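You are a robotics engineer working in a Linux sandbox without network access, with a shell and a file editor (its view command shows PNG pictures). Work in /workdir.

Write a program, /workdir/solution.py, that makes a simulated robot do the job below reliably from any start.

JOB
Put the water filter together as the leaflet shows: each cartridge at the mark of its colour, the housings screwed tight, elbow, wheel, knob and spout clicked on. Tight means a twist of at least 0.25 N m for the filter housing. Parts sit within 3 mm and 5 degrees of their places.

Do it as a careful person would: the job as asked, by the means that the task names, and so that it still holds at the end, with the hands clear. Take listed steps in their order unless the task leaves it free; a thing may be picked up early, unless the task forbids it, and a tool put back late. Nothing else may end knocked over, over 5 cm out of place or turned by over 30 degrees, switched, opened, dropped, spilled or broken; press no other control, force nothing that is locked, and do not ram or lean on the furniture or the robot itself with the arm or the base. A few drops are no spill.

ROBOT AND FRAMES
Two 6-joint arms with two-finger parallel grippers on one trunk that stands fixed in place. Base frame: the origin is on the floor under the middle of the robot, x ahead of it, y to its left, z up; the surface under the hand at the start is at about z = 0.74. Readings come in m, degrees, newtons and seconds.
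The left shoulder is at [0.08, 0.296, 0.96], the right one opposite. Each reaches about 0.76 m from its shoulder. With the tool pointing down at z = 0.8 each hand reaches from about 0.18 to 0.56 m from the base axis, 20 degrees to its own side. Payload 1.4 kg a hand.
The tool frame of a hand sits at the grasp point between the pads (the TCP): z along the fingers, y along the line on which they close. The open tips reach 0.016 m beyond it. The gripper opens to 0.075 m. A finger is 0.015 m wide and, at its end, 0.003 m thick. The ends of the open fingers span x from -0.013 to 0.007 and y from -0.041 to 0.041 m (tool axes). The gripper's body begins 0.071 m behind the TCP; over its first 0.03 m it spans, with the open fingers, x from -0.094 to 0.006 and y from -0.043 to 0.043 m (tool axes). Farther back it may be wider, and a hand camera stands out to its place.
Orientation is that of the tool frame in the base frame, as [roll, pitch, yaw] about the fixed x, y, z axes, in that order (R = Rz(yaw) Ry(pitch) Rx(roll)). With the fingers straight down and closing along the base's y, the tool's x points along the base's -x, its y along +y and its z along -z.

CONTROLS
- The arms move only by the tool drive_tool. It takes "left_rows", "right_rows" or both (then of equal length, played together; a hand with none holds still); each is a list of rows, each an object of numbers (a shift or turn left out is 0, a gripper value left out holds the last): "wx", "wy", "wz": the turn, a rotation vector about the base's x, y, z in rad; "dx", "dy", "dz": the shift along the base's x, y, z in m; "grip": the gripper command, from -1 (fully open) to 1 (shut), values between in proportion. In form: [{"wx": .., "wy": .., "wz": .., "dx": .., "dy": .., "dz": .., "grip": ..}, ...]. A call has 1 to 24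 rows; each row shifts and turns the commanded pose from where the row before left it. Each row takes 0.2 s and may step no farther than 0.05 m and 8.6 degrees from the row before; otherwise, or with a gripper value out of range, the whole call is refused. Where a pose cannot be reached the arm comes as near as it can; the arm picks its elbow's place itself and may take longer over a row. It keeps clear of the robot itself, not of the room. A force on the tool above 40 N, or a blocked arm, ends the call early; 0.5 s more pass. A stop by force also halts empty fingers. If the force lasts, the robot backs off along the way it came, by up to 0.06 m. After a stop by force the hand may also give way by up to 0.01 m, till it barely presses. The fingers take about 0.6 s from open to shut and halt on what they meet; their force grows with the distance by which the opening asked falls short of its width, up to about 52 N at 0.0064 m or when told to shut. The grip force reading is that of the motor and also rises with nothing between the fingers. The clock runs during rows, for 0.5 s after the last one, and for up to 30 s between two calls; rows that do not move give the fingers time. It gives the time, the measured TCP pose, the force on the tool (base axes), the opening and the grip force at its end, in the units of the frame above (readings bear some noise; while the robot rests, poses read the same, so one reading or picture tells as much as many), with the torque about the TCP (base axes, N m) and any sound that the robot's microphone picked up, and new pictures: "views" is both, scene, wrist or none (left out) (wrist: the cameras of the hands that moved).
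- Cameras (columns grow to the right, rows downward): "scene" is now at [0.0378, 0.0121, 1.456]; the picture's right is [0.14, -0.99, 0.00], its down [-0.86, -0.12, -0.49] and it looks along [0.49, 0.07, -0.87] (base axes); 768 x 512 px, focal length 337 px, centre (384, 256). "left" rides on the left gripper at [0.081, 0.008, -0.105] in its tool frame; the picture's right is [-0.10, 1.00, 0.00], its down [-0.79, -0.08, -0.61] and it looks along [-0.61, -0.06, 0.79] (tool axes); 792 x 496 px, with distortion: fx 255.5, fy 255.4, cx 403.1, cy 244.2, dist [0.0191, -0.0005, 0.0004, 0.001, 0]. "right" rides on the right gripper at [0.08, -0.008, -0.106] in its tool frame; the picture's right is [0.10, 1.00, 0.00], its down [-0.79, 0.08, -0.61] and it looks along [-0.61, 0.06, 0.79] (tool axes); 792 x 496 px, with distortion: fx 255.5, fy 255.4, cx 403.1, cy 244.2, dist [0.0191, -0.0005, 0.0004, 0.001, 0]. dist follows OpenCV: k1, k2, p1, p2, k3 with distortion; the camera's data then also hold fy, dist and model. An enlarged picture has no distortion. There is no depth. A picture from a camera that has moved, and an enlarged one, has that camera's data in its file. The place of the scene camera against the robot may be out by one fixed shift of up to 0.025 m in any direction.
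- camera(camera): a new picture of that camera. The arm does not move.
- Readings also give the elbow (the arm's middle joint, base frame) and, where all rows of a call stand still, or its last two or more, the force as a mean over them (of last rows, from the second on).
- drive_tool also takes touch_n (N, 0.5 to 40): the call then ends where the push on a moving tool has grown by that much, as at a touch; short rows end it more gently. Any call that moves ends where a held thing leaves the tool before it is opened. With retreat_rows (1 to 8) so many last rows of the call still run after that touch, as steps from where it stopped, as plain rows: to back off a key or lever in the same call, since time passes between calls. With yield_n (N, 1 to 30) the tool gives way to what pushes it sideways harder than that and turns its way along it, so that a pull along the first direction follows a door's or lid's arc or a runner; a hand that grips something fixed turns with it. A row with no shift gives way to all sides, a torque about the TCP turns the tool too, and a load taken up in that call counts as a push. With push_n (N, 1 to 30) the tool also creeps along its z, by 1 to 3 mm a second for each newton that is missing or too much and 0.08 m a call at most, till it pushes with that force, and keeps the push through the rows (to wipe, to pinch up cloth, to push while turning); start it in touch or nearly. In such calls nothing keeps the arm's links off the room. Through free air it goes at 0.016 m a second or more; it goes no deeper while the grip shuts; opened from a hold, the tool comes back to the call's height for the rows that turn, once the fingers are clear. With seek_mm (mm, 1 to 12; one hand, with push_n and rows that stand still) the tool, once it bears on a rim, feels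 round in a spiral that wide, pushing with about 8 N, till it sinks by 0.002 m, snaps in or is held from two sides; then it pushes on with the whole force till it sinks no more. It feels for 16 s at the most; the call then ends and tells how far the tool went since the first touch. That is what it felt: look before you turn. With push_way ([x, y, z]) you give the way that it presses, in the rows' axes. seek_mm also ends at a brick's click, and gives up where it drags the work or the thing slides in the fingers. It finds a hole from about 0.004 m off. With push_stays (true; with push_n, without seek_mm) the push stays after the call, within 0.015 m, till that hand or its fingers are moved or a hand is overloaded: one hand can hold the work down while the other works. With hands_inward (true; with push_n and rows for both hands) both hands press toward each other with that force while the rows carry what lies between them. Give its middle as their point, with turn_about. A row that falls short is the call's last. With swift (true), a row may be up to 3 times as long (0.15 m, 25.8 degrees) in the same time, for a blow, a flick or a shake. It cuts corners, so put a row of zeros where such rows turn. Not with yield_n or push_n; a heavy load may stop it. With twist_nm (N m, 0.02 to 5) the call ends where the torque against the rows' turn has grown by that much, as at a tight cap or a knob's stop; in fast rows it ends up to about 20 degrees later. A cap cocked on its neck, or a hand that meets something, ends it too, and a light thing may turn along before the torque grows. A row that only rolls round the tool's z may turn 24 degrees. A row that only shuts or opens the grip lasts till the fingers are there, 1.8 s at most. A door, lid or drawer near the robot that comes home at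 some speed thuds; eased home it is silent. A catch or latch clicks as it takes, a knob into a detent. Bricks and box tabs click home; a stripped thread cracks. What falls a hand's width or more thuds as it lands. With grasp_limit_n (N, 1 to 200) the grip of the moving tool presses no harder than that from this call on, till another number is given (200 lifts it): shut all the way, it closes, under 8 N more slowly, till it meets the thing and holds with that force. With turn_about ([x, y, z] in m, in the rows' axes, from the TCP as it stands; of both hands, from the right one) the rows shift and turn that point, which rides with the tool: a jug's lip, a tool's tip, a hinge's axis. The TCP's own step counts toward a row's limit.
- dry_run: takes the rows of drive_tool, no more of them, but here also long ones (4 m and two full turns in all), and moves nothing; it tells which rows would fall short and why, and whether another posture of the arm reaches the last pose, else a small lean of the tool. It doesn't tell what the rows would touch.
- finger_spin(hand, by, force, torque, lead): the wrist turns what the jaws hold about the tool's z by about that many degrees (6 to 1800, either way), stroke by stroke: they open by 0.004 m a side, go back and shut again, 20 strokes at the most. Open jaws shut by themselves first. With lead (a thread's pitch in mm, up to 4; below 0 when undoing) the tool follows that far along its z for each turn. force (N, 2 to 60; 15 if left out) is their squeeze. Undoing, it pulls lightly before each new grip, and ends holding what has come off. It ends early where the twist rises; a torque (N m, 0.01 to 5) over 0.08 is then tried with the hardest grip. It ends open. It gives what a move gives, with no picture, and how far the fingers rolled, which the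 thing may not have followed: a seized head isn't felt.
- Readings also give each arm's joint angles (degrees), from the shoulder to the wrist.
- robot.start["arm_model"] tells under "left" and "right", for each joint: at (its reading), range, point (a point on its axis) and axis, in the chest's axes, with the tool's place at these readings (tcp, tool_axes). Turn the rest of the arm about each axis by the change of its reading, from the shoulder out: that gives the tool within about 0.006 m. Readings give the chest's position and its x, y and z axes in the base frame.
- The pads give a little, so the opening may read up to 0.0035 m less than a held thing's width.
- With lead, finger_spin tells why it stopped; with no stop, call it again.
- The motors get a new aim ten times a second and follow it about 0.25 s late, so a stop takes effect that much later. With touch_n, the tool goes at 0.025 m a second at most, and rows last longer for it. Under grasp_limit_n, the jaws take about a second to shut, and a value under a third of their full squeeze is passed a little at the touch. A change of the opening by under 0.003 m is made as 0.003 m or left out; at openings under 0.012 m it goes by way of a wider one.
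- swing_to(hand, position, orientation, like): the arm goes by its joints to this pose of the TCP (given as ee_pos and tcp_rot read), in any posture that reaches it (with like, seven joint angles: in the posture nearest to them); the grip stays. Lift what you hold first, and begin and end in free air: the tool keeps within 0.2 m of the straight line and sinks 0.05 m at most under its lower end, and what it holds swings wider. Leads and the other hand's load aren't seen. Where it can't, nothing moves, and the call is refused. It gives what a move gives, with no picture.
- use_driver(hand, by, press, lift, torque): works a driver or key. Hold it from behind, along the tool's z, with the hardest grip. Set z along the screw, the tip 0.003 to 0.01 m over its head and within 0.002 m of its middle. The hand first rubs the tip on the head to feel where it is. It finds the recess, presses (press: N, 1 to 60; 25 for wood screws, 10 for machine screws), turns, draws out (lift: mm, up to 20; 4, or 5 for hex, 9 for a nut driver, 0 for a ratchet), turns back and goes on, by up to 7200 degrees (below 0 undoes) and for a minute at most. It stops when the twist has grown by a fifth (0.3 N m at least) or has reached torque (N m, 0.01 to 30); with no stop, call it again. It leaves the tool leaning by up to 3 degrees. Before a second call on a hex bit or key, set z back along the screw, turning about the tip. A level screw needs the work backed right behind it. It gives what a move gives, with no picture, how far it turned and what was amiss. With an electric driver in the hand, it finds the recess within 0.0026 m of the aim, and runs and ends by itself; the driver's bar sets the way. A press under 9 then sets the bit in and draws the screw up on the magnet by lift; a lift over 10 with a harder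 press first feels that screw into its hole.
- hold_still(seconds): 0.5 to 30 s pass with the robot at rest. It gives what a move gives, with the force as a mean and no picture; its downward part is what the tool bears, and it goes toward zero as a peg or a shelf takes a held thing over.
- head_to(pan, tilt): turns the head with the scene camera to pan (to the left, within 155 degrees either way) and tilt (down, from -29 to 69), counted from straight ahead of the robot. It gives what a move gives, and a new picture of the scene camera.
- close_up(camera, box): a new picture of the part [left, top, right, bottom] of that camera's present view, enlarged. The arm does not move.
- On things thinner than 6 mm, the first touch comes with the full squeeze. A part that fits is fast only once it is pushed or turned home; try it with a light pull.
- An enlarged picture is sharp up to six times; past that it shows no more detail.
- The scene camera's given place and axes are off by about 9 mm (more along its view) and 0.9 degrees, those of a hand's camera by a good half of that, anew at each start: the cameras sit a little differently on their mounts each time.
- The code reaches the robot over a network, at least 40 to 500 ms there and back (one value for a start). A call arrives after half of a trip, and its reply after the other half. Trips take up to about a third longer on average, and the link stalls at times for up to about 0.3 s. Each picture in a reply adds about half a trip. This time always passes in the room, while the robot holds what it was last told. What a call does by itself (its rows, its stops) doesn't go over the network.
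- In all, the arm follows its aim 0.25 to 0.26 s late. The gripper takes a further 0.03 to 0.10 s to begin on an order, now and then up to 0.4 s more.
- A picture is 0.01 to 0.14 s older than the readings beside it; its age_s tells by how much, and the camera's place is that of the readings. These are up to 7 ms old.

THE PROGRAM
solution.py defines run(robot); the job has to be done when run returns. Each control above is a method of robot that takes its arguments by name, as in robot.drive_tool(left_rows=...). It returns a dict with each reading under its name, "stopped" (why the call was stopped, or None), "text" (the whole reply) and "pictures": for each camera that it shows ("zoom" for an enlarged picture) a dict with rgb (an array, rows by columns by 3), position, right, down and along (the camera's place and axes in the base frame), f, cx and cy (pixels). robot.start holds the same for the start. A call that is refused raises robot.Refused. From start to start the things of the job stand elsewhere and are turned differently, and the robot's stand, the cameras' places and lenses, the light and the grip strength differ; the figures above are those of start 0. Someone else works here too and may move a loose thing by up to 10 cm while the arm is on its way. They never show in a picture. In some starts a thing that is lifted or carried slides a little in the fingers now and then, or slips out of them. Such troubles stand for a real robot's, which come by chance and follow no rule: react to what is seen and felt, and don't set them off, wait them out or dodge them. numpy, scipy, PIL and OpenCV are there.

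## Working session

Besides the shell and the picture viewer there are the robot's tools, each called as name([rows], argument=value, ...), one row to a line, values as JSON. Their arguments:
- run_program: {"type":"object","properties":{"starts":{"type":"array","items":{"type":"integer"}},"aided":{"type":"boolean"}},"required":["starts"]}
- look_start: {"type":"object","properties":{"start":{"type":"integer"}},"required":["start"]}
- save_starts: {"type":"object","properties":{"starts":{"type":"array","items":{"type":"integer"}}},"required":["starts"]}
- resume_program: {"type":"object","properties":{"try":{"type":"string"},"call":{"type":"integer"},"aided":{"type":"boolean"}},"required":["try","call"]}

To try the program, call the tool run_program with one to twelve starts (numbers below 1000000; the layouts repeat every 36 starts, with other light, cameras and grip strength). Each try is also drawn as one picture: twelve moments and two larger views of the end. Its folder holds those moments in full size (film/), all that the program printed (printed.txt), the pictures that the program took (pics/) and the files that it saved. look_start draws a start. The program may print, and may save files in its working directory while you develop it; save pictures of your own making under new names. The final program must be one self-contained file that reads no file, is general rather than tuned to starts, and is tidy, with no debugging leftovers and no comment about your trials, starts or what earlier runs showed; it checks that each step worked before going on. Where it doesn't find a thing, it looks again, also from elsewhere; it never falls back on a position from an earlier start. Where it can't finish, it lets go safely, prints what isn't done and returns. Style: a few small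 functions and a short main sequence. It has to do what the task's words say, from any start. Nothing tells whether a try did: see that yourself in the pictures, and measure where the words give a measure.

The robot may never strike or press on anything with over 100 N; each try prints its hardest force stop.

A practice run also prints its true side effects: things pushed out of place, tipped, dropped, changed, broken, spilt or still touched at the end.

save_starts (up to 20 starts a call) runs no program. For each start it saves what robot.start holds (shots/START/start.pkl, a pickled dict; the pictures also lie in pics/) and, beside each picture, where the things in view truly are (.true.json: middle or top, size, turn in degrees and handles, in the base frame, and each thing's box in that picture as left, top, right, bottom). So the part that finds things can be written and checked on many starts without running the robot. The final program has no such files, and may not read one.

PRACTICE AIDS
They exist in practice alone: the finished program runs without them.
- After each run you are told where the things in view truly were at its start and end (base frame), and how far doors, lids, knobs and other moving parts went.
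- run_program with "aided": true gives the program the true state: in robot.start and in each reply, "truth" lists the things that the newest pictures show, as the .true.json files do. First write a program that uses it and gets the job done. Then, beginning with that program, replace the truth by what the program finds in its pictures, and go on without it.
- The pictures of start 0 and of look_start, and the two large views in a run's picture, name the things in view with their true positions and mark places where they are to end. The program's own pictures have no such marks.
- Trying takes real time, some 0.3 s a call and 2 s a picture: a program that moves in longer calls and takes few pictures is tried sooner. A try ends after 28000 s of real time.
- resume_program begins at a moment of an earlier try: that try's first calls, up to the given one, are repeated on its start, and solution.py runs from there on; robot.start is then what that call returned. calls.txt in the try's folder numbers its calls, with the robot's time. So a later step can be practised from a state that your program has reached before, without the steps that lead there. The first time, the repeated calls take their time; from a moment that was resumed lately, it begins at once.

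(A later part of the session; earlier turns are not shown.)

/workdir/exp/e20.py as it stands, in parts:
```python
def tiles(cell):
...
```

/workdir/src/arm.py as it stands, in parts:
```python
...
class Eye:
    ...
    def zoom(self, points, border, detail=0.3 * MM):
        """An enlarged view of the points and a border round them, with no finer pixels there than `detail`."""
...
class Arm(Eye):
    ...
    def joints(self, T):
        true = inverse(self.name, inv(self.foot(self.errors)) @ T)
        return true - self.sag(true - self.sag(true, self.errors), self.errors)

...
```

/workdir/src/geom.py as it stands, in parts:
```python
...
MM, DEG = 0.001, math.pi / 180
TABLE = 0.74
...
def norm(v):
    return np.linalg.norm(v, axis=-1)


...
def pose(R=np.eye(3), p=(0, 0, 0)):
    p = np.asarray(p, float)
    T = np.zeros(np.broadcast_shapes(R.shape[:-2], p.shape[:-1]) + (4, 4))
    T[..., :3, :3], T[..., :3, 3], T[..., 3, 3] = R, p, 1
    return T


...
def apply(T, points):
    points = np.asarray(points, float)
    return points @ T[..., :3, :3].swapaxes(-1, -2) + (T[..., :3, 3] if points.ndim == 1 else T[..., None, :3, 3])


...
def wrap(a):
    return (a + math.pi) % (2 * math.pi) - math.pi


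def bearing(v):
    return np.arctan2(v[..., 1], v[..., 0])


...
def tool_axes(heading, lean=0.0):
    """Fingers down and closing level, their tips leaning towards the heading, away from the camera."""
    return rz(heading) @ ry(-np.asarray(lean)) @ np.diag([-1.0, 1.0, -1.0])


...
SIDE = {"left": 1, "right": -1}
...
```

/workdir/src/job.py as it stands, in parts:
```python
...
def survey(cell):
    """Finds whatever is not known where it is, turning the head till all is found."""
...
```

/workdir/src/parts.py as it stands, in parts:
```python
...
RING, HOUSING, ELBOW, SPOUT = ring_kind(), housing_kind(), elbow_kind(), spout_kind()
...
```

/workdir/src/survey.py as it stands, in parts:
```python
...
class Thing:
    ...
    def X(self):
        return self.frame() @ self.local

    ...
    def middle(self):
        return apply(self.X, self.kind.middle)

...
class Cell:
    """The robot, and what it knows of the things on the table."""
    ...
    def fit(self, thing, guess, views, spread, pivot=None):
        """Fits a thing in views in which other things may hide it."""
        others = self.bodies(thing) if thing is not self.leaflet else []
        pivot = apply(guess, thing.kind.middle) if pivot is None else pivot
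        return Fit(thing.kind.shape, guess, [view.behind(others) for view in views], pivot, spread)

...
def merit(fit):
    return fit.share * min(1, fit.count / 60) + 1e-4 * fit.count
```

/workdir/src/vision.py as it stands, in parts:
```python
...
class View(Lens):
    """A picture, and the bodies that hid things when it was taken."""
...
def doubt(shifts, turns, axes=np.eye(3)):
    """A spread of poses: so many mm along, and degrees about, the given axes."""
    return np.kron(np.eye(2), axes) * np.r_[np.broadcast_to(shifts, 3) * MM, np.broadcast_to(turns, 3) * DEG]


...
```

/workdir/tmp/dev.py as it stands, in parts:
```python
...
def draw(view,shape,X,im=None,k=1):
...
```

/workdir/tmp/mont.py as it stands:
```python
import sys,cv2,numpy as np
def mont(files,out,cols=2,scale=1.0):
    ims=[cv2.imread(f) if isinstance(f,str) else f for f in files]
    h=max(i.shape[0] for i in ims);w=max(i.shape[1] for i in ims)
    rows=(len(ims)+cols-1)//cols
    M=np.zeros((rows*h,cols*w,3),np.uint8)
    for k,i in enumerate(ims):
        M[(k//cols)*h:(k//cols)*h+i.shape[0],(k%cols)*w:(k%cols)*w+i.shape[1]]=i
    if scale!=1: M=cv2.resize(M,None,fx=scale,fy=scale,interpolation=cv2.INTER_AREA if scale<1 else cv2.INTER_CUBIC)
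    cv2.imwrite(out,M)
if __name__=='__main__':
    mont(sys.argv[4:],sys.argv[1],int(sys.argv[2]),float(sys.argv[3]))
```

```bash
cd /workdir && cat tmp/dev.py exp/e20.py; ls runs; ls tmp | head -100; nproc; free -g
```

```text
import json,pickle,glob,sys,time,os
for f in ('geom','vision','parts','arm','survey','plan','work','job'):
    if os.path.exists(f'/workdir/src/{f}.py'): exec(compile(open(f'/workdir/src/{f}.py').read(),f,'exec'))
sys.path.insert(0,'/workdir/tmp')
from mont import mont
np.set_printoptions(precision=2,suppress=True,linewidth=200)
def loadpic(f):
    p=json.load(open(f.replace('.png','.json')));p['rgb']=cv2.imread(f)[:,:,::-1].copy();return p
def loadview(f):
    p=loadpic(f);return View(p,camera_pose(p))
def draw(view,shape,X,im=None,k=1):
    t=Trace(view,shape,X,X[:3,3],gap=5)
    if im is None:
        im=view.rgb[:,:,::-1].copy()
        if k!=1: im=cv2.resize(im,None,fx=k,fy=k,interpolation=cv2.INTER_CUBIC)
    o,c=t.match(2)
    for uv,oo,cc in zip(t.uv,o,c):
        cv2.circle(im,tuple((((uv+0.5)*k-0.5)*8).round().astype(int)),8,(0,255,0) if abs(oo)<1.3 and cc>.3 else (0,0,255),-1,cv2.LINE_AA,3)
    return im
from scipy.spatial import cKDTree
def bundle(maker,D,keys,views,Xs,iters=8,spread=doubt(8,2.5),reaches=None,guess=None,sig=2.0):
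    D=dict(D);Xs=list(Xs);guess=guess or list(Xs)
    for it in range(iters):
        reach=(reaches or [12,10,8,6,4,3,2,2,2,2,2,2])[it]
        S=maker(D);Ss=[maker({**D,k:D[k]+0.01}) for k in keys]
        H=np.eye(len(keys))/sig**2;g=np.zeros(len(keys));keep=[];res=[]
        for i,v in enumerate(views):
            piv=Xs[i][:3,3]
            t=Trace(v,S,Xs[i],piv);o,c=t.match(reach)
            Jd=np.zeros((len(o),len(keys)))
            for j,s in enumerate(Ss):
                t2=Trace(v,s,Xs[i],piv)
                d,ix=cKDTree(np.c_[t2.points,t2.normal*1e-3]).query(np.c_[t.points,t.normal*1e-3])
                Jd[:,j]=np.where(d<1e-4,((t2.uv[ix]-t.uv)*t.normal).sum(1)/0.01,0)
            w=c/(1+(o/(0.5*reach))**2)**2
            P=np.linalg.inv(spread@spread.T)
            A=t.J.T@(t.J*w[:,None])+P;Bm=t.J.T@(Jd*w[:,None]);b=t.J.T@(w*o)-P@step_between(guess[i],Xs[i],piv)
            Ai=np.linalg.inv(A)
            H+=Jd.T@(Jd*w[:,None])-Bm.T@Ai@Bm;g+=Jd.T@(w*o)-Bm.T@Ai@b
            keep.append((Ai,Bm,b,piv));res.append(np.mean((abs(o)<1)&(c>.3)))
        dd=np.linalg.solve(H,g)
        for j,k in enumerate(keys):D[k]+=dd[j]
        for i,(Ai,Bm,b,piv) in enumerate(keep): Xs[i]=nudged(Xs[i],Ai@(b-Bm@dd),piv)
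    sd=np.sqrt(np.diag(np.linalg.inv(H)))
    print('share',np.array(res));print(', '.join('%s=%.2f(%.2f)'%(k,D[k],s) for k,s in zip(keys,sd)))
    return D,Xs
class Fake:
    def __init__(s,n): s.start=pickle.load(open(f'/workdir/shots/{n}/start.pkl','rb'))
def fakecell(n,run=None):
    cell=Cell(Fake(n))
    if run:
        th,ar=pickle.load(open(f'/workdir/runs/{run}/cell.pkl','rb'))[:2]
        for t,(_,X) in zip(cell.things,th): t.local=X
    for arm in cell.arms:
        arm.q=arm.aim=arm.joints(pose(tool_axes(1.4*SIDE[arm.name]),(0.12,0.58*SIDE[arm.name],1.0)))
    return cell

def truthcell(n):
    cell=fakecell(n);th={}
    for c in ('scene','left','right'):
        for t in json.load(open(f'/workdir/shots/{n}/pics/000_{c}.true.json'))['things']: th[(t['name'],tuple(t['centre']))]=t
    names={'filter base':[cell.base],'sealing ring':list(cell.rings),'sediment cartridge':cell.cartridges[:1],'carbon cartridge':cell.cartridges[1:2],'mineral cartridge':cell.cartridges[2:],
      'filter housing':list(cell.housings),'inlet elbow':[cell.elbow],'month wheel':[cell.wheel],'flow knob':[cell.knob],'swan neck spout':[cell.spout],'seal rest':[cell.rest],'spout block':[cell.block],'water filter leaflet':[cell.leaflet]}
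    for (name,c),t in th.items():
        x=names[name].pop(0);k=x.kind;yaw=t['yaw']*DEG;c=np.array(c)
        if k is SPOUT:
            d=rz(yaw-math.pi/2)[:,0];x.local=pose(rz(yaw-math.pi/2),(c-0.0415*d)*[1,1,0]+UP*TABLE)@shift(-1.3,0,4)@pose(ry(4*DEG));continue
        if k is LEAFLET: x.local=pose(rz(yaw),c*[1,1,0]+UP*TABLE)@shift(0,-96,0);continue
        if t['tilt']>45 and k is ELBOW:
            lie=k.lies[1];assert lie[2,1]<-.9;R=rz(yaw+math.pi)
        elif t['tilt']>45:
            lie=k.lies[1];R=rz(yaw-bearing(lie[:3,2]))
        else: lie=k.lies[0];R=rz(yaw)
        x.local=pose(R,c*[1,1,0]+UP*(TABLE+(0.014 if k is RING else 0)))@lie
    if cell.block.local is None and cell.spout.local is not None: cell.block.local=pose(p=cell.spout.X[:3,3]*[1,1,0]+UP*TABLE)
    if cell.leaflet.local is None: cell.leaflet.local=pose(rz(-math.pi/2),cell.base.X[:3,3]+[0.17,0,0])
    cell.outline=ConvexHull([(0.21,0.74),(0.21,-0.57),(0.93,0.74),(0.93,-0.57)]).equations
    return cell

def loadcell(run,name='cell.pkl'):
    cell=fakecell(int(run.split('start')[1])%36);th,ar,cell.outline=pickle.load(open(f'/workdir/runs/{run}/{name}','rb'))
    for t,(_,X) in zip(cell.things,th): t.local=X
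    for a,x in zip(cell.arms,ar): a.errors,a.q,a.width,a.mount=x;a.aim=a.q
    return cell
def desc(T):
    h = np.cross(T[:3, 1], UP)
    return 'h%.0f l%.0f' % (bearing(h) / DEG, math.atan2(T[:3, 2] @ unit(h), -T[2, 2]) / DEG)
import re
def runpics(run):
    """call number -> picture file"""
    L=pickle.load(open(f'/workdir/runs/{run}/log.pkl','rb'))
    calls=[i+1 for i,l in enumerate(L) if l and l[0] in('camera','close_up','head_to')]
    files=sorted(glob.glob(f'/workdir/runs/{run}/pics/*.png'),key=lambda f:int(os.path.basename(f).split('_')[0]))
    files=[f for f in files if not os.path.basename(f).startswith('000')]
    assert len(files)==len(calls),(len(files),len(calls))
    return L,dict(zip(calls,files))
def runview(cell,L,P,n):
    """view of call n with calibrated pose"""
    name,k,r=L[n-1];cam=k['camera'];p=loadpic(P[n])
    last=next(l[2] for l in L[:n][::-1] if l and l[0]=='drive_tool')
    for a in cell.arms:a.note(last)
    eye=cell.head if cam=='scene' else cell.arms[cam=='right']
    return eye,View(p,camera_pose(p)@cell.head.mount if cam=='scene' else eye.camera(),eye.screens())
def ckcell(run,i):
    st=pickle.load(open(f'/workdir/runs/{run}/ck%02d.pkl'%i,'rb'));cell=fakecell(int(run.split('start')[1])%36)
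    cell.outline=st['outline'];cell.head.mount=st['head'][0]
    for a,x in zip(cell.arms,st['arms']): a.errors,a.sightings,a.aim,a.mount=x[:4];a.q=a.aim;a.picture={**x[4],'rgb':np.zeros(x[4]['rgb'],np.uint8)}
    for t,(l,o) in zip(cell.things,st['things']): t.local,t.carrier=l,cell.base if o else None
    return cell


def tiles(cell):
    cell.head.turn(0, 53)
    r = cell.robot.camera(camera='scene')
    out = [r['pictures']['scene']]
    for top in (96, 224, 352):
        for left in (0, 192, 384, 576):
            out.append(cell.robot.close_up(camera='scene', box=[left, top, left + 192, top + 128])['pictures']['zoom'])
    pickle.dump((out, r.get('truth')), open('tiles.pkl', 'wb'))


def raw(arm, rows, **k):
    r = arm.cell.robot.drive_tool(**{arm.name + '_rows': rows}, **k)
    for a in arm.cell.arms: a.note(r)
    arm.aim = arm.q
    arm.heard += r.get('heard') or ''
    say('RAW', k, '|', r['text'][:r['text'].find('time_s')][:500].replace('\n', ' '), '|', r.get('stopped'), r.get('heard'))
    return r


def trial(thing, seat, depth, off):
    base = thing.cell.base
    arm, turned = fetch(thing, seat, depth)
    line_up(arm, shift(*off) @ turned, depth + 3 * MM)
    say('q', arm.q / DEG)
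    force = 14 if thing.kind in CARTRIDGES else 22
    raw(arm, [{}] * 2, push_n=force, seek_mm=4, push_way=[0, 0, -1])
    state(arm, thing, turned, 'sought')
    listen(arm, thing)
    if not thing.fast and thing.kind not in CARTRIDGES:
        raw(arm, [{}] * 12, push_n=25, push_way=[0, 0, -1])
        state(arm, thing, turned, 'pushed')
    arm.jaws(0)
    state(arm, thing, turned, 'after')
    let_go(arm, base)
    thing.local = turned
    say('RESULT', thing.kind.name, measure(arm, thing, turned, doubt((1, 1, 5), (1.5, 1.5, 3))) / np.repeat((MM, DEG), 3))


def run(robot):
    cell = Cell(robot)
    DEV['draw'] = False
    for arm in cell.arms:
        park(arm, CLUTTER)
    tiles(cell)
    if start_no() not in (7, 9, 10, 11):
        return
    get_ready(cell)
    if any(t.local is None for t in cell.things):
        say('missing', [t.kind.name for t in cell.things if t.local is None])
    plan = steps(cell)
    for i, off in ((4, (0, 0, 0)), (10, (1.5, 0, 0)), (11, (0, 2, 0)), (12, (0, 0, 0))):
        f, thing, seat = plan[i]
        say('=== STEP', i, thing.kind.name)
        try:
            if thing.local is not None:
                trial(thing, seat, f.keywords['depth'], off)
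        except Setback as e:
            say('SETBACK', e)
            if any(a.held for a in cell.arms): break
003_start3
004_start3
005_start3
006_start3
007_start3
008_start3
008_start5
008_start8
009_start3
009_start5
010_start3
010_start5
010_start8
012_start8
013_start8
014_start8
014_start9
015_start8
016_start8
017_start8
018_start44
018_start8
018_start80
019_start0
019_start3
019_start8
020_start0
020_start3
020_start8
021_start3
022_start3
023_start3
024_start0
024_start8
025_start0
025_start8
026_start1
026_start2
026_start4
026_start6
027_start1
027_start10
027_start11
027_start12
027_start13
027_start14
027_start15
027_start16
027_start17
027_start6
027_start7
027_start9
a.txt
b.txt
dev.py
hb.pkl
kin3.pkl
lg.sh
m.jpg
m.png
m2.jpg
m2.png
mont.py
names.py
o0.jpg
o1.jpg
o2.jpg
o3.jpg
pics.py
plot.py
t1.py
t10.py
t11.py
t12.py
t13.py
t14.py
t15.py
t16.py
t17.py
t18.py
t19.py
t2.py
t20.py
t21.py
t22.py
t23.py
t24.py
t3.py
t30.py
t31.py
t4.py
t40.py
t41.py
t42.py
t43.py
t5.py
t6.py
t7.py
t8.py
t9.py
u.py
2
               total        used        free      shared  buff/cache   available
Mem:               3           0           3           0           0           3
Swap:              0           0           0
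```

```bash
cd /workdir && cat > tmp/t50.py <<'EOF'
exec(open('/workdir/tmp/dev.py').read())
n=int(sys.argv[1])
pics,truth=pickle.load(open(f'/workdir/runs/027_start{n}/tiles.pkl','rb'))
for p in pics[:3]: print({k:(v if k!='rgb' else v.shape) for k,v in p.items()})
print(type(truth))
for t in (truth if isinstance(truth,list) else truth['things'] if truth else []): print(t)
im=np.vstack([np.hstack([pics[1+r*4+c]['rgb'] for c in range(4)]) for r in range(3)])
cv2.imwrite('tmp/m.png',cv2.resize(im[:,:,::-1],None,fx=.6,fy=.6,interpolation=cv2.INTER_AREA))
EOF
python tmp/t50.py 7
```

```text
{'position': array([ 0.05, -0.  ,  1.47]), 'right': array([-0., -1.,  0.]), 'down': array([-0.8,  0. , -0.6]), 'along': array([ 0.6, -0. , -0.8]), 'f': 288.2, 'cx': 384.0, 'cy': 256.0, 'age_s': 0.032, 'rgb': (512, 768, 3)}
{'position': array([ 0.05, -0.  ,  1.47]), 'right': array([-0., -1.,  0.]), 'down': array([-0.8,  0. , -0.6]), 'along': array([ 0.6, -0. , -0.8]), 'f': 1152.8, 'cx': 1536.0, 'cy': 640.0, 'age_s': 0.025, 'rgb': (512, 768, 3)}
{'position': array([ 0.05, -0.  ,  1.47]), 'right': array([-0., -1.,  0.]), 'down': array([-0.8,  0. , -0.6]), 'along': array([ 0.6, -0. , -0.8]), 'f': 1152.8, 'cx': 768.0, 'cy': 640.0, 'age_s': 0.027, 'rgb': (512, 768, 3)}
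<class 'list'>
{'name': 'filter base', 'centre': [0.56, -0.023, 0.769], 'size': [0.4, 0.12, 0.059], 'yaw': 87.0, 'tilt': 0, 'foot_top_z': [0.74, 0.799]}
{'name': 'sealing ring', 'centre': [0.373, 0.073, 0.756], 'size': [0.058, 0.058, 0.004], 'yaw': -96.0, 'tilt': 0, 'foot_top_z': [0.754, 0.758]}
{'name': 'sediment cartridge', 'centre': [0.589, 0.251, 0.785], 'size': [0.037, 0.037, 0.09], 'yaw': -45.0, 'tilt': 0, 'foot_top_z': [0.74, 0.83]}
{'name': 'sealing ring', 'centre': [0.364, -0.016, 0.756], 'size': [0.058, 0.058, 0.004], 'yaw': -96.0, 'tilt': 0, 'foot_top_z': [0.754, 0.758]}
{'name': 'carbon cartridge', 'centre': [0.609, 0.385, 0.785], 'size': [0.037, 0.037, 0.09], 'yaw': 173.0, 'tilt': 0, 'foot_top_z': [0.74, 0.83]}
{'name': 'sealing ring', 'centre': [0.355, -0.106, 0.756], 'size': [0.058, 0.058, 0.004], 'yaw': -96.0, 'tilt': 0, 'foot_top_z': [0.754, 0.758]}
{'name': 'mineral cartridge', 'centre': [0.508, 0.268, 0.785], 'size': [0.037, 0.037, 0.09], 'yaw': -164.0, 'tilt': 0, 'foot_top_z': [0.74, 0.83]}
{'name': 'filter housing', 'centre': [0.408, -0.269, 0.768], 'size': [0.057, 0.057, 0.12], 'yaw': -39.0, 'tilt': 90, 'foot_top_z': [0.739, 0.797]}
{'name': 'filter housing', 'centre': [0.285, -0.438, 0.768], 'size': [0.057, 0.057, 0.12], 'yaw': -30.0, 'tilt': 90, 'foot_top_z': [0.739, 0.797]}
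{'name': 'filter housing', 'centre': [0.455, -0.414, 0.768], 'size': [0.057, 0.057, 0.12], 'yaw': -7.0, 'tilt': 90, 'foot_top_z': [0.739, 0.797]}
{'name': 'inlet elbow', 'centre': [0.405, 0.164, 0.749], 'size': [0.034, 0.019, 0.034], 'yaw': 85.0, 'tilt': 90, 'foot_top_z': [0.738, 0.76]}
{'name': 'month wheel', 'centre': [0.257, 0.235, 0.746], 'size': [0.028, 0.028, 0.013], 'yaw': -152.0, 'tilt': 0, 'foot_top_z': [0.74, 0.753]}
{'name': 'flow knob', 'centre': [0.273, -0.147, 0.751], 'size': [0.03, 0.03, 0.022], 'yaw': 32.0, 'tilt': 0, 'foot_top_z': [0.74, 0.762]}
{'name': 'swan neck spout', 'centre': [0.606, -0.359, 0.829], 'size': [0.018, 0.093, 0.17], 'yaw': 15.0, 'tilt': 4, 'foot_top_z': [0.741, 0.917]}
```

View /workdir/tmp/m.png

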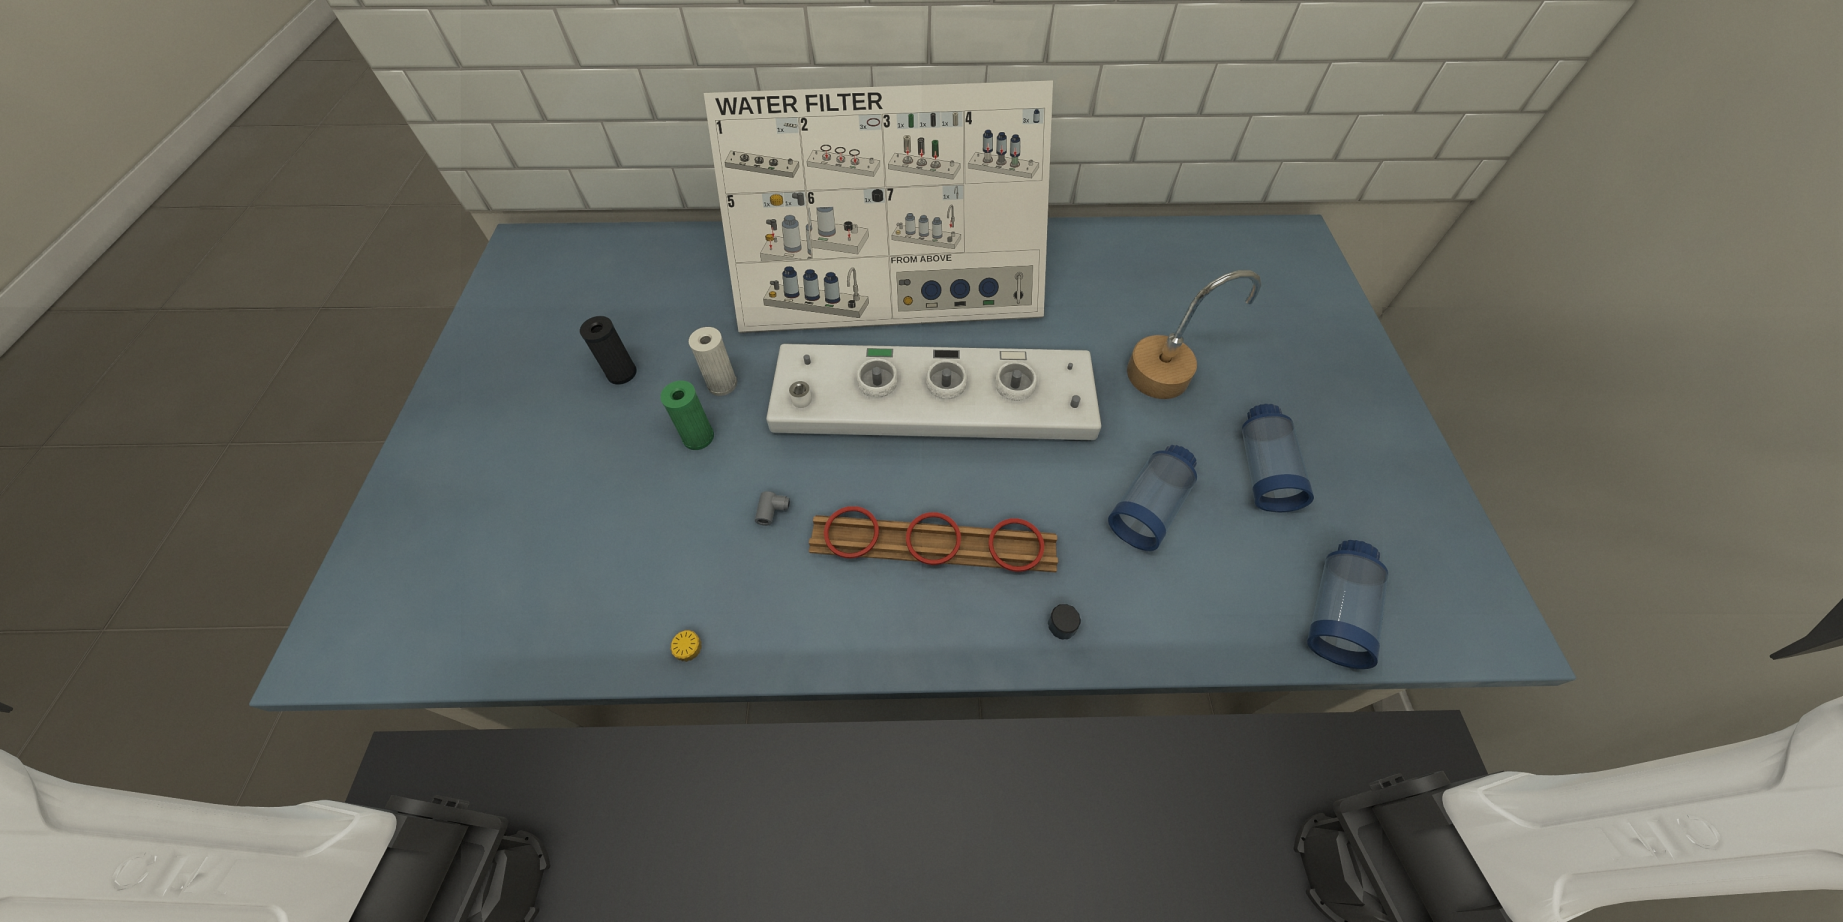

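```bash
cd /workdir && cat > tmp/emu.py <<'EOF'
exec(open('/workdir/tmp/dev.py').read())
say=lambda *a:None
class Emu:
    """head camera emulated from tiles"""
    def __init__(s,n,run='027'):
        s.pics,s.truth=pickle.load(open(f'/workdir/runs/{run}_start{n}/tiles.pkl','rb'))
        s.start=pickle.load(open(f'/workdir/shots/{n%36}/start.pkl','rb'));s.calls=0
        s.big=cv2.resize(s.pics[0]['rgb'],None,fx=4,fy=4,interpolation=cv2.INTER_CUBIC)
        s.big[384:384+1536]=np.vstack([np.hstack([s.pics[1+r*4+c]['rgb'] for c in range(4)]) for r in range(3)])
    def head_to(s,pan,tilt):
        return dict(pictures=dict(scene=s.pics[0]))
    def camera(s,camera): return dict(pictures=dict(scene=s.pics[0]))
    def close_up(s,camera,box):
        s.calls+=1
        l,t,r,b=box;p=dict(s.pics[0]);k=768/(r-l);h=int(round((b-t)*k))
        crop=s.big[4*t:4*b,4*l:4*r]
        p['rgb']=cv2.resize(crop,(768,h),interpolation=cv2.INTER_AREA if k<4 else cv2.INTER_CUBIC)
        p['f']*=k;p['cx']=(p['cx']-l)*k;p['cy']=(p['cy']-t)*h/(b-t);p['fy']=s.pics[0]['f']*h/(b-t)
        return dict(pictures=dict(zoom=p))
NAMES={'filter base':'base','sealing ring':'ring','sediment cartridge':'white cartridge','carbon cartridge':'black cartridge','mineral cartridge':'green cartridge','filter housing':'housing','inlet elbow':'elbow','month wheel':'wheel','flow knob':'knob','swan neck spout':'spout'}
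def emucell(n,run='027'):
    cell=Cell(Emu(n,run))
    for arm in cell.arms:
        arm.q=arm.aim=arm.joints(pose(tool_axes(1.4*SIDE[arm.name]),(0.12,0.58*SIDE[arm.name],1.0)))
    return cell
def judge(cell):
    T=cell.robot.truth;bad=[]
    b=next(t for t in T if t['name']=='filter base');
    if cell.base.local is None: return ['no base']
    off=cell.base.X[:2,3]-b['centre'][:2]
    if abs(wrap(bearing(cell.base.X[:3,0])-b['yaw']*DEG))>0.1: bad.append('base yaw')
    for t in T:
        if t['name'] not in NAMES: continue
        c=[(norm(x.middle[:2]-off-t['centre'][:2]),x) for x in cell.things if x.kind.name==NAMES[t['name']] and x.local is not None]
        if not c: bad.append('missing '+t['name']);continue
        d,x=min(c,key=lambda a:a[0])
        tilt=math.acos(np.clip(x.X[2,2],-1,1))/DEG
        if d>0.014 or abs(tilt-t['tilt'])>12: bad.append('%s d%.0f tilt %.0f/%.0f'%(t['name'],d/MM,tilt,t['tilt']))
        elif x.kind is HOUSING and t['tilt']>45 and abs(wrap(bearing(x.X[:3,2])-t['yaw']*DEG))>0.2: bad.append('housing yaw')
    for x in (cell.leaflet,cell.rest,cell.block):
        if x.local is None: bad.append('missing '+x.kind.name)
    return bad
def picture(cell,f):
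    v=cell.head.zoom(np.array([[0.2,0.7,TABLE],[0.2,-0.7,TABLE],[0.9,0,1.0]]),0)
    p=dict(cell.robot.pics[0]);p['rgb']=cv2.resize(cell.robot.big,None,fx=.5,fy=.5,interpolation=cv2.INTER_AREA);p['f']*=2;p['cx']*=2;p['cy']*=2
    v=View(p,cell.head.camera());im=None
    for t in cell.things:
        if t.local is not None: im=draw(v,t.kind.shape,t.X,im)
    cv2.imwrite(f,im[192:860])
EOF
cat > tmp/t51.py <<'EOF'
exec(open('/workdir/tmp/emu.py').read())
_find=Cell.find
def f2(self,thing,*a,**k):
    t=time.process_time();fit=_find(self,thing,*a,**k);LOGS.append('%s %.2f(%.0fs)'%(thing.kind.name[:7],merit(fit) if fit else -1,time.process_time()-t));return fit
Cell.find=f2
for n in map(int,sys.argv[1:]):
    LOGS=[];cell=emucell(n);t=time.process_time();survey(cell)
    print(n,'calls',cell.robot.calls,'%.0fs'%(time.process_time()-t),judge(cell));print('    ',' '.join(LOGS),flush=True)
    picture(cell,f'tmp/s{n}.jpg')
EOF
(python tmp/t51.py 1 6 7 9 10 11 > tmp/a.txt 2>&1 &  python tmp/t51.py 12 13 14 15 16 17 > tmp/b.txt 2>&1; wait); cat tmp/a.txt tmp/b.txt
```

```text
1 calls 53 42s ['filter housing d126 tilt 90/90', 'filter housing d151 tilt 90/90']
     base 0.98(2s) leaflet 0.81(1s) seal re 0.88(1s) spout b 0.77(0s) ring 0.98(0s) ring 0.98(0s) ring 0.98(0s) housing 0.90(4s) housing 0.28(3s) housing 0.28(4s) white c 0.66(2s) black c 0.93(1s) green c 0.90(1s) wheel 0.96(1s) knob 0.97(1s) spout 0.85(4s) elbow 0.89(4s) housing 0.28(4s) housing 0.28(4s) housing 0.28(3s) housing 0.28(4s)
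6 calls 49 28s ['missing sediment cartridge', 'filter housing d137 tilt 90/90']
     base 0.99(2s) leaflet 0.60(1s) seal re 0.90(1s) spout b 0.73(0s) ring 1.00(0s) ring 0.98(0s) ring 1.01(0s) housing 0.90(1s) housing 0.91(2s) housing 0.30(2s) white c 0.46(3s) black c 0.93(1s) green c 0.77(1s) wheel 0.94(1s) knob 0.98(1s) spout 0.85(3s) elbow 0.91(3s) housing 0.30(2s) white c 0.46(2s) housing 0.30(1s) white c 0.46(2s)
7 calls 52 30s ['filter housing d208 tilt 91/90', 'filter housing d165 tilt 91/90']
     base 0.98(1s) leaflet 0.81(1s) seal re 0.89(1s) spout b 0.75(0s) ring 0.99(0s) ring 0.97(0s) ring 0.99(0s) housing 0.83(2s) housing 0.41(2s) housing 0.41(2s) white c 0.72(1s) black c 0.94(0s) green c 1.00(0s) wheel 0.84(0s) knob 0.91(2s) spout 0.83(3s) elbow 0.88(3s) housing 0.41(3s) housing 0.41(3s) housing 0.41(3s) housing 0.41(2s)
9 calls 33 20s ['filter housing d149 tilt 0/90']
     base 0.97(1s) leaflet 1.01(1s) seal re 0.88(0s) spout b 0.81(0s) ring 1.00(0s) ring 1.00(0s) ring 0.97(0s) housing 0.89(1s) housing 0.93(2s) housing 0.42(2s) white c 0.73(1s) black c 0.92(1s) green c 0.99(1s) wheel 0.87(1s) knob 1.01(1s) spout 0.86(2s) elbow 0.82(2s) housing 0.42(2s) housing 0.42(3s)
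10 calls 67 49s ['sediment cartridge d31 tilt 90/0', 'filter housing d197 tilt 90/90', 'filter housing d163 tilt 90/90', 'missing flow knob']
     base 0.96(2s) leaflet 0.82(1s) seal re 0.85(1s) spout b 0.82(0s) ring 0.97(0s) ring 1.00(0s) ring 0.98(0s) housing 0.82(3s) housing 0.24(3s) housing 0.24(3s) white c 0.69(2s) black c 0.80(1s) green c 0.83(1s) wheel 0.81(1s) knob 0.34(2s) spout 0.83(4s) elbow 0.90(4s) housing 0.24(4s) housing 0.24(4s) knob 0.34(2s) housing 0.24(4s) housing 0.24(4s) knob 0.34(2s)
11 calls 37 27s ['missing sediment cartridge']
     base 0.97(2s) leaflet 0.59(1s) seal re 0.87(1s) spout b 0.81(0s) ring 0.97(0s) ring 0.97(0s) ring 0.99(0s) housing 0.86(1s) housing 0.88(1s) housing 0.89(1s) white c 0.45(3s) black c 0.93(1s) green c 0.96(1s) wheel 0.65(2s) knob 0.96(1s) spout 0.86(4s) elbow 0.78(4s) white c 0.45(2s) white c 0.45(3s)
12 calls 30 34s []
     base 0.95(2s) leaflet 0.80(1s) seal re 0.91(1s) spout b 0.72(0s) ring 0.94(0s) ring 0.97(0s) ring 1.01(0s) housing 0.94(2s) housing 0.84(2s) housing 0.90(2s) white c 0.64(2s) black c 0.76(1s) green c 0.88(1s) wheel 0.94(1s) knob 0.97(1s) spout 0.80(4s) elbow 0.55(15s)
13 calls 24 20s []
     base 0.96(2s) leaflet 0.81(1s) seal re 0.91(1s) spout b 0.81(0s) ring 0.99(0s) ring 1.00(0s) ring 0.99(0s) housing 0.80(1s) housing 0.85(1s) housing 0.78(1s) white c 0.67(2s) black c 0.66(1s) green c 0.72(1s) wheel 0.84(1s) knob 0.96(1s) spout 0.87(4s) elbow 0.87(3s)
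14 calls 49 28s ['filter housing d192 tilt 90/90', 'filter housing d259 tilt 90/90']
     base 0.97(2s) leaflet 0.79(1s) seal re 0.89(0s) spout b 0.74(0s) ring 0.98(0s) ring 1.01(0s) ring 1.01(0s) housing 0.58(2s) housing 0.37(3s) housing 0.37(2s) white c 0.72(1s) black c 0.94(1s) green c 0.97(1s) wheel 0.90(1s) knob 0.94(1s) spout 0.88(3s) elbow 0.86(3s) housing 0.37(3s) housing 0.37(2s) housing 0.37(2s) housing 0.37(2s)
15 calls 54 32s ['filter housing d120 tilt 90/90', 'filter housing d255 tilt 90/90']
     base 0.99(1s) leaflet 1.00(0s) seal re 0.89(0s) spout b 0.74(0s) ring 0.97(0s) ring 0.98(0s) ring 0.99(0s) housing 0.90(3s) housing 0.32(2s) housing 0.32(3s) white c 0.62(2s) black c 0.92(1s) green c 0.96(1s) wheel 0.96(1s) knob 0.96(1s) spout 0.76(3s) elbow 0.82(3s) housing 0.32(3s) housing 0.32(3s) housing 0.32(3s) housing 0.32(3s)
16 calls 18 18s []
     base 0.96(1s) leaflet 0.80(0s) seal re 0.88(0s) spout b 0.73(0s) ring 0.96(0s) ring 1.00(0s) ring 1.00(0s) housing 0.83(1s) housing 0.95(1s) housing 0.86(1s) white c 0.72(1s) black c 0.92(1s) green c 0.91(1s) wheel 0.91(1s) knob 0.90(1s) spout 0.77(4s) elbow 0.86(4s)
17 calls 44 41s ['sediment cartridge d37 tilt 90/0', 'filter housing d166 tilt 90/90', 'inlet elbow d4 tilt 0/90']
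     base 0.97(2s) leaflet 0.80(1s) seal re 0.89(1s) spout b 0.74(0s) ring 0.98(0s) ring 0.99(0s) ring 1.01(0s) housing 0.87(2s) housing 0.80(2s) housing 0.43(2s) white c 0.65(2s) black c 0.91(1s) green c 0.96(1s) wheel 0.94(1s) knob 0.92(1s) spout 0.86(4s) elbow 0.53(15s) housing 0.43(3s) housing 0.43(3s)
```

```bash
cd /workdir && python - <<'EOF'
import cv2,numpy as np
ims=[cv2.imread(f'tmp/s{n}.jpg')[60:600,150:1400] for n in (10,17,12)]
cv2.imwrite('tmp/m.png',np.vstack(ims))
EOF
```

```text
(no output)
```

View /workdir/tmp/m.png

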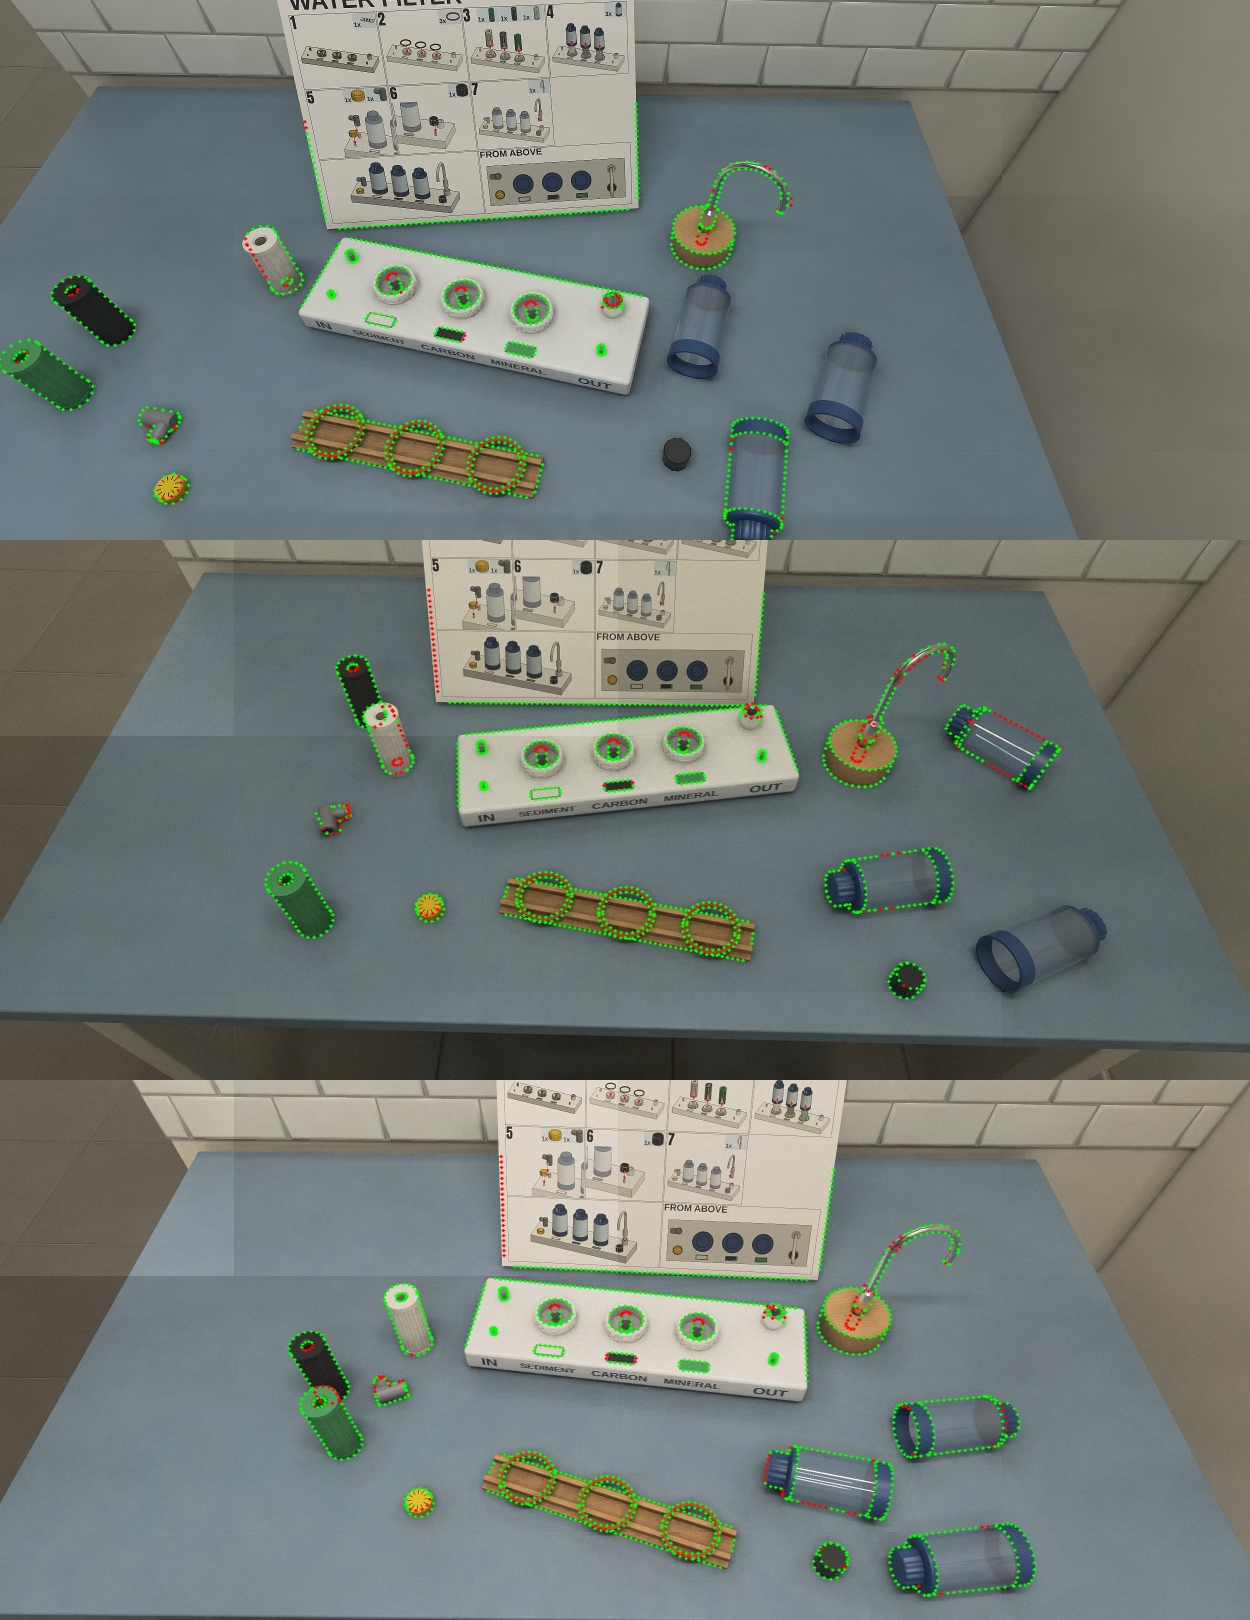

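```bash
cd /workdir && grep -h "cpu" runs/026_start*/log.txt; cat > tmp/t52.py <<'EOF'
exec(open('/workdir/tmp/emu.py').read())
ims=[]
for n in (10,17,12,1,15,13):
    cell=emucell(n);cell.things=cell.things[:1];survey(cell)
    T=cell.robot.truth;b=next(t for t in T if t['name']=='filter base');off=cell.base.X[:2,3]-b['centre'][:2]
    t=next(t for t in T if t['name']=='sediment cartridge');th=cell.cartridges[0]
    X=pose(p=np.r_[t['centre'][:2]+off,TABLE]);v=cell.head.zoom(apply(X,th.kind.corners),0.02)
    f=cell.fit(th,X,[v],doubt((6,6,1.5),(1,1,6)));print(n,f.share,f.count,(f.X-X)[:3,3]/MM)
    ims.append(draw(v,th.kind.shape,f.X)[:,160:610])
cv2.imwrite('tmp/m.png',np.vstack([np.hstack(ims[:3]),np.hstack(ims[3:])]))
EOF
python tmp/t52.py
```

```text
[1106 1212s] cpu 88.98422128
[1144 1665s] cpu 95.008046764
[809 1430s] cpu 139.298350702
[1454 1496s] cpu 166.17494165
10 0.6276595744680851 94 [-0.02  0.1   0.16]
17 0.49514563106796117 103 [ 7.31 -0.72  0.5 ]
12 0.65 100 [2.09 0.7  0.16]
1 0.69 100 [ 3.43  2.96 -0.02]
15 0.616822429906542 107 [1.98 1.56 0.28]
13 0.6442307692307693 104 [4.24 0.49 0.46]Traceback (most recent call last):
  File "/workdir/tmp/t52.py", line 10, in <module>
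    cv2.imwrite('tmp/m.png',np.vstack([np.hstack(ims[:3]),np.hstack(ims[3:])]))
                                                          ~~~~~~~~~^^^^^^^^^
    return _nx.concatenate(arrs, 1, dtype=dtype, casting=casting)
           ~~~~~~~~~~~~~~~^^^^^^^^^^^^^^^^^^^^^^^^^^^^^^^^^^^^^^^
ValueError: all the input array dimensions except for the concatenation axis must match exactly, but along dimension 0, the array at index 0 has size 510 and the array at index 1 has size 516
```

View /workdir/tmp/m.png

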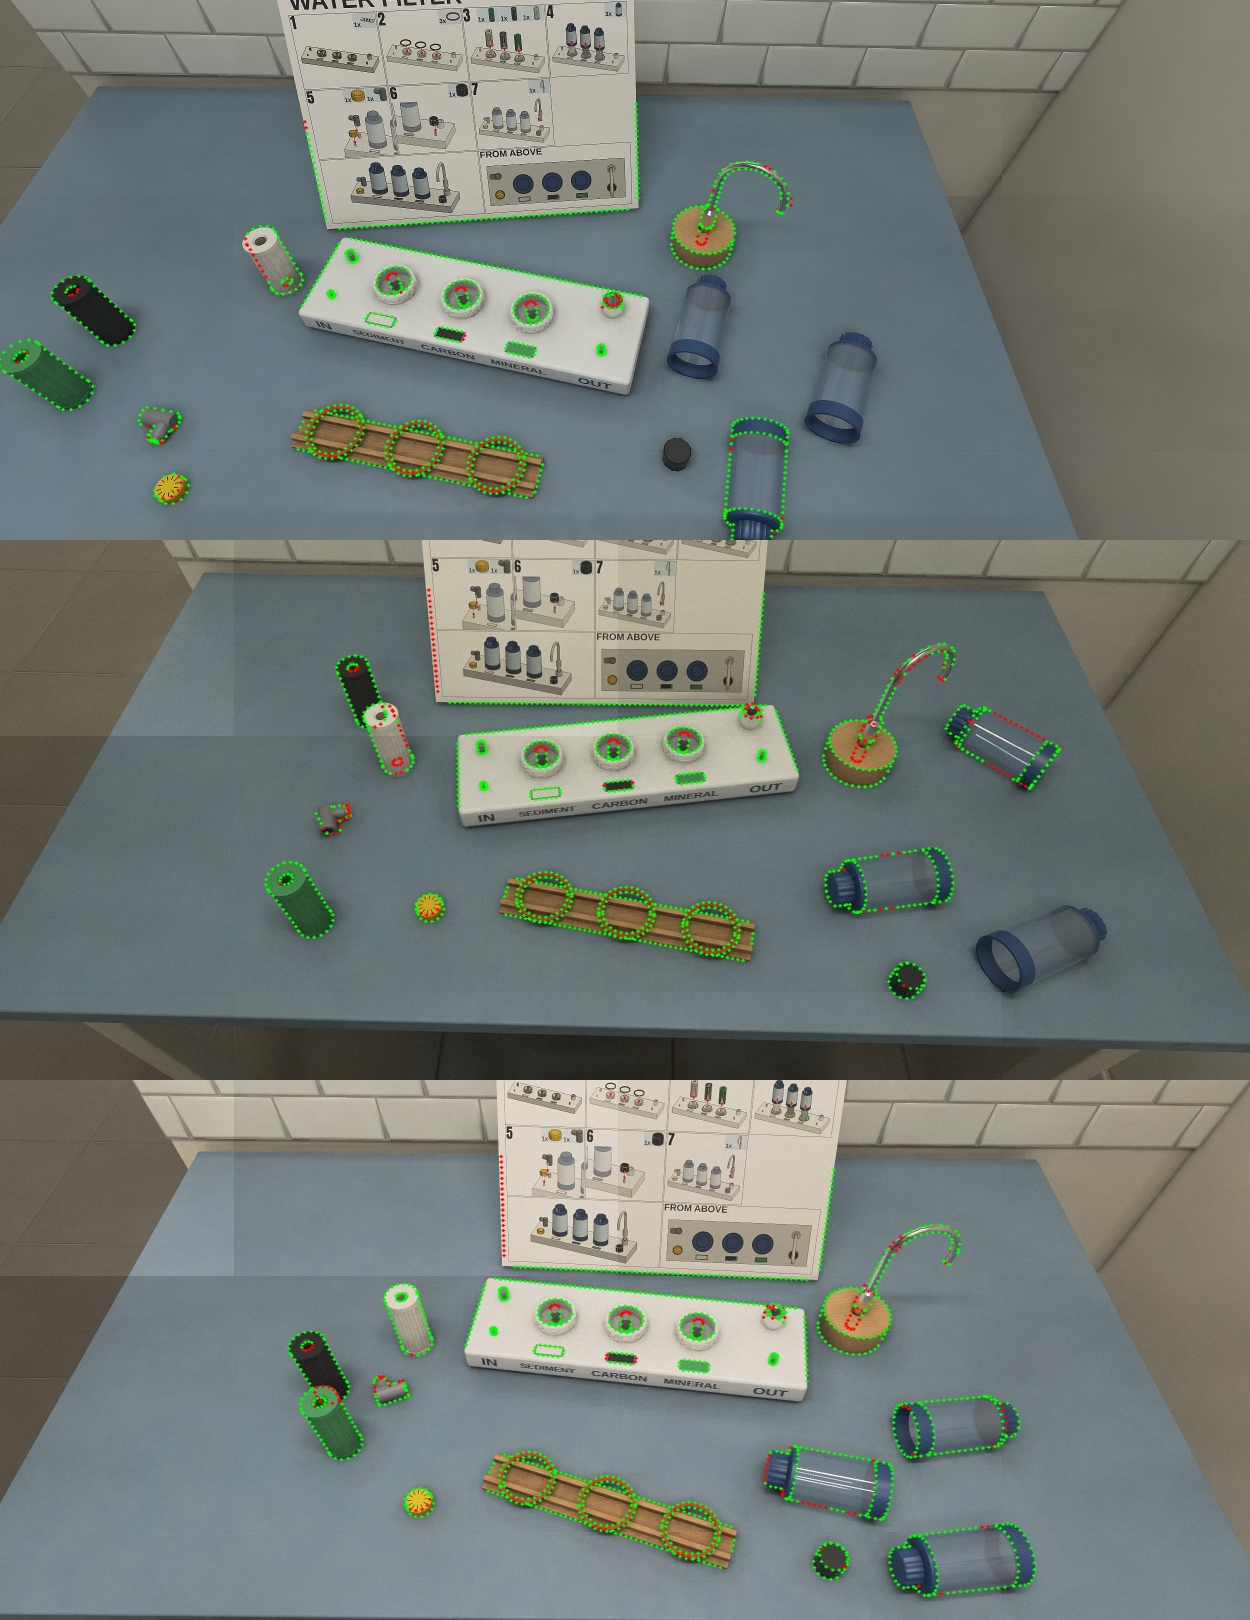

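```bash
cd /workdir && sed -i 's/\[:,160:610\]/[40:480,210:560]/' tmp/t52.py && python tmp/t52.py
```

```text
10 0.6276595744680851 94 [-0.02  0.1   0.16]
17 0.49514563106796117 103 [ 7.31 -0.72  0.5 ]
12 0.65 100 [2.09 0.7  0.16]
1 0.69 100 [ 3.43  2.96 -0.02]
15 0.616822429906542 107 [1.98 1.56 0.28]
13 0.6442307692307693 104 [4.24 0.49 0.46]
```

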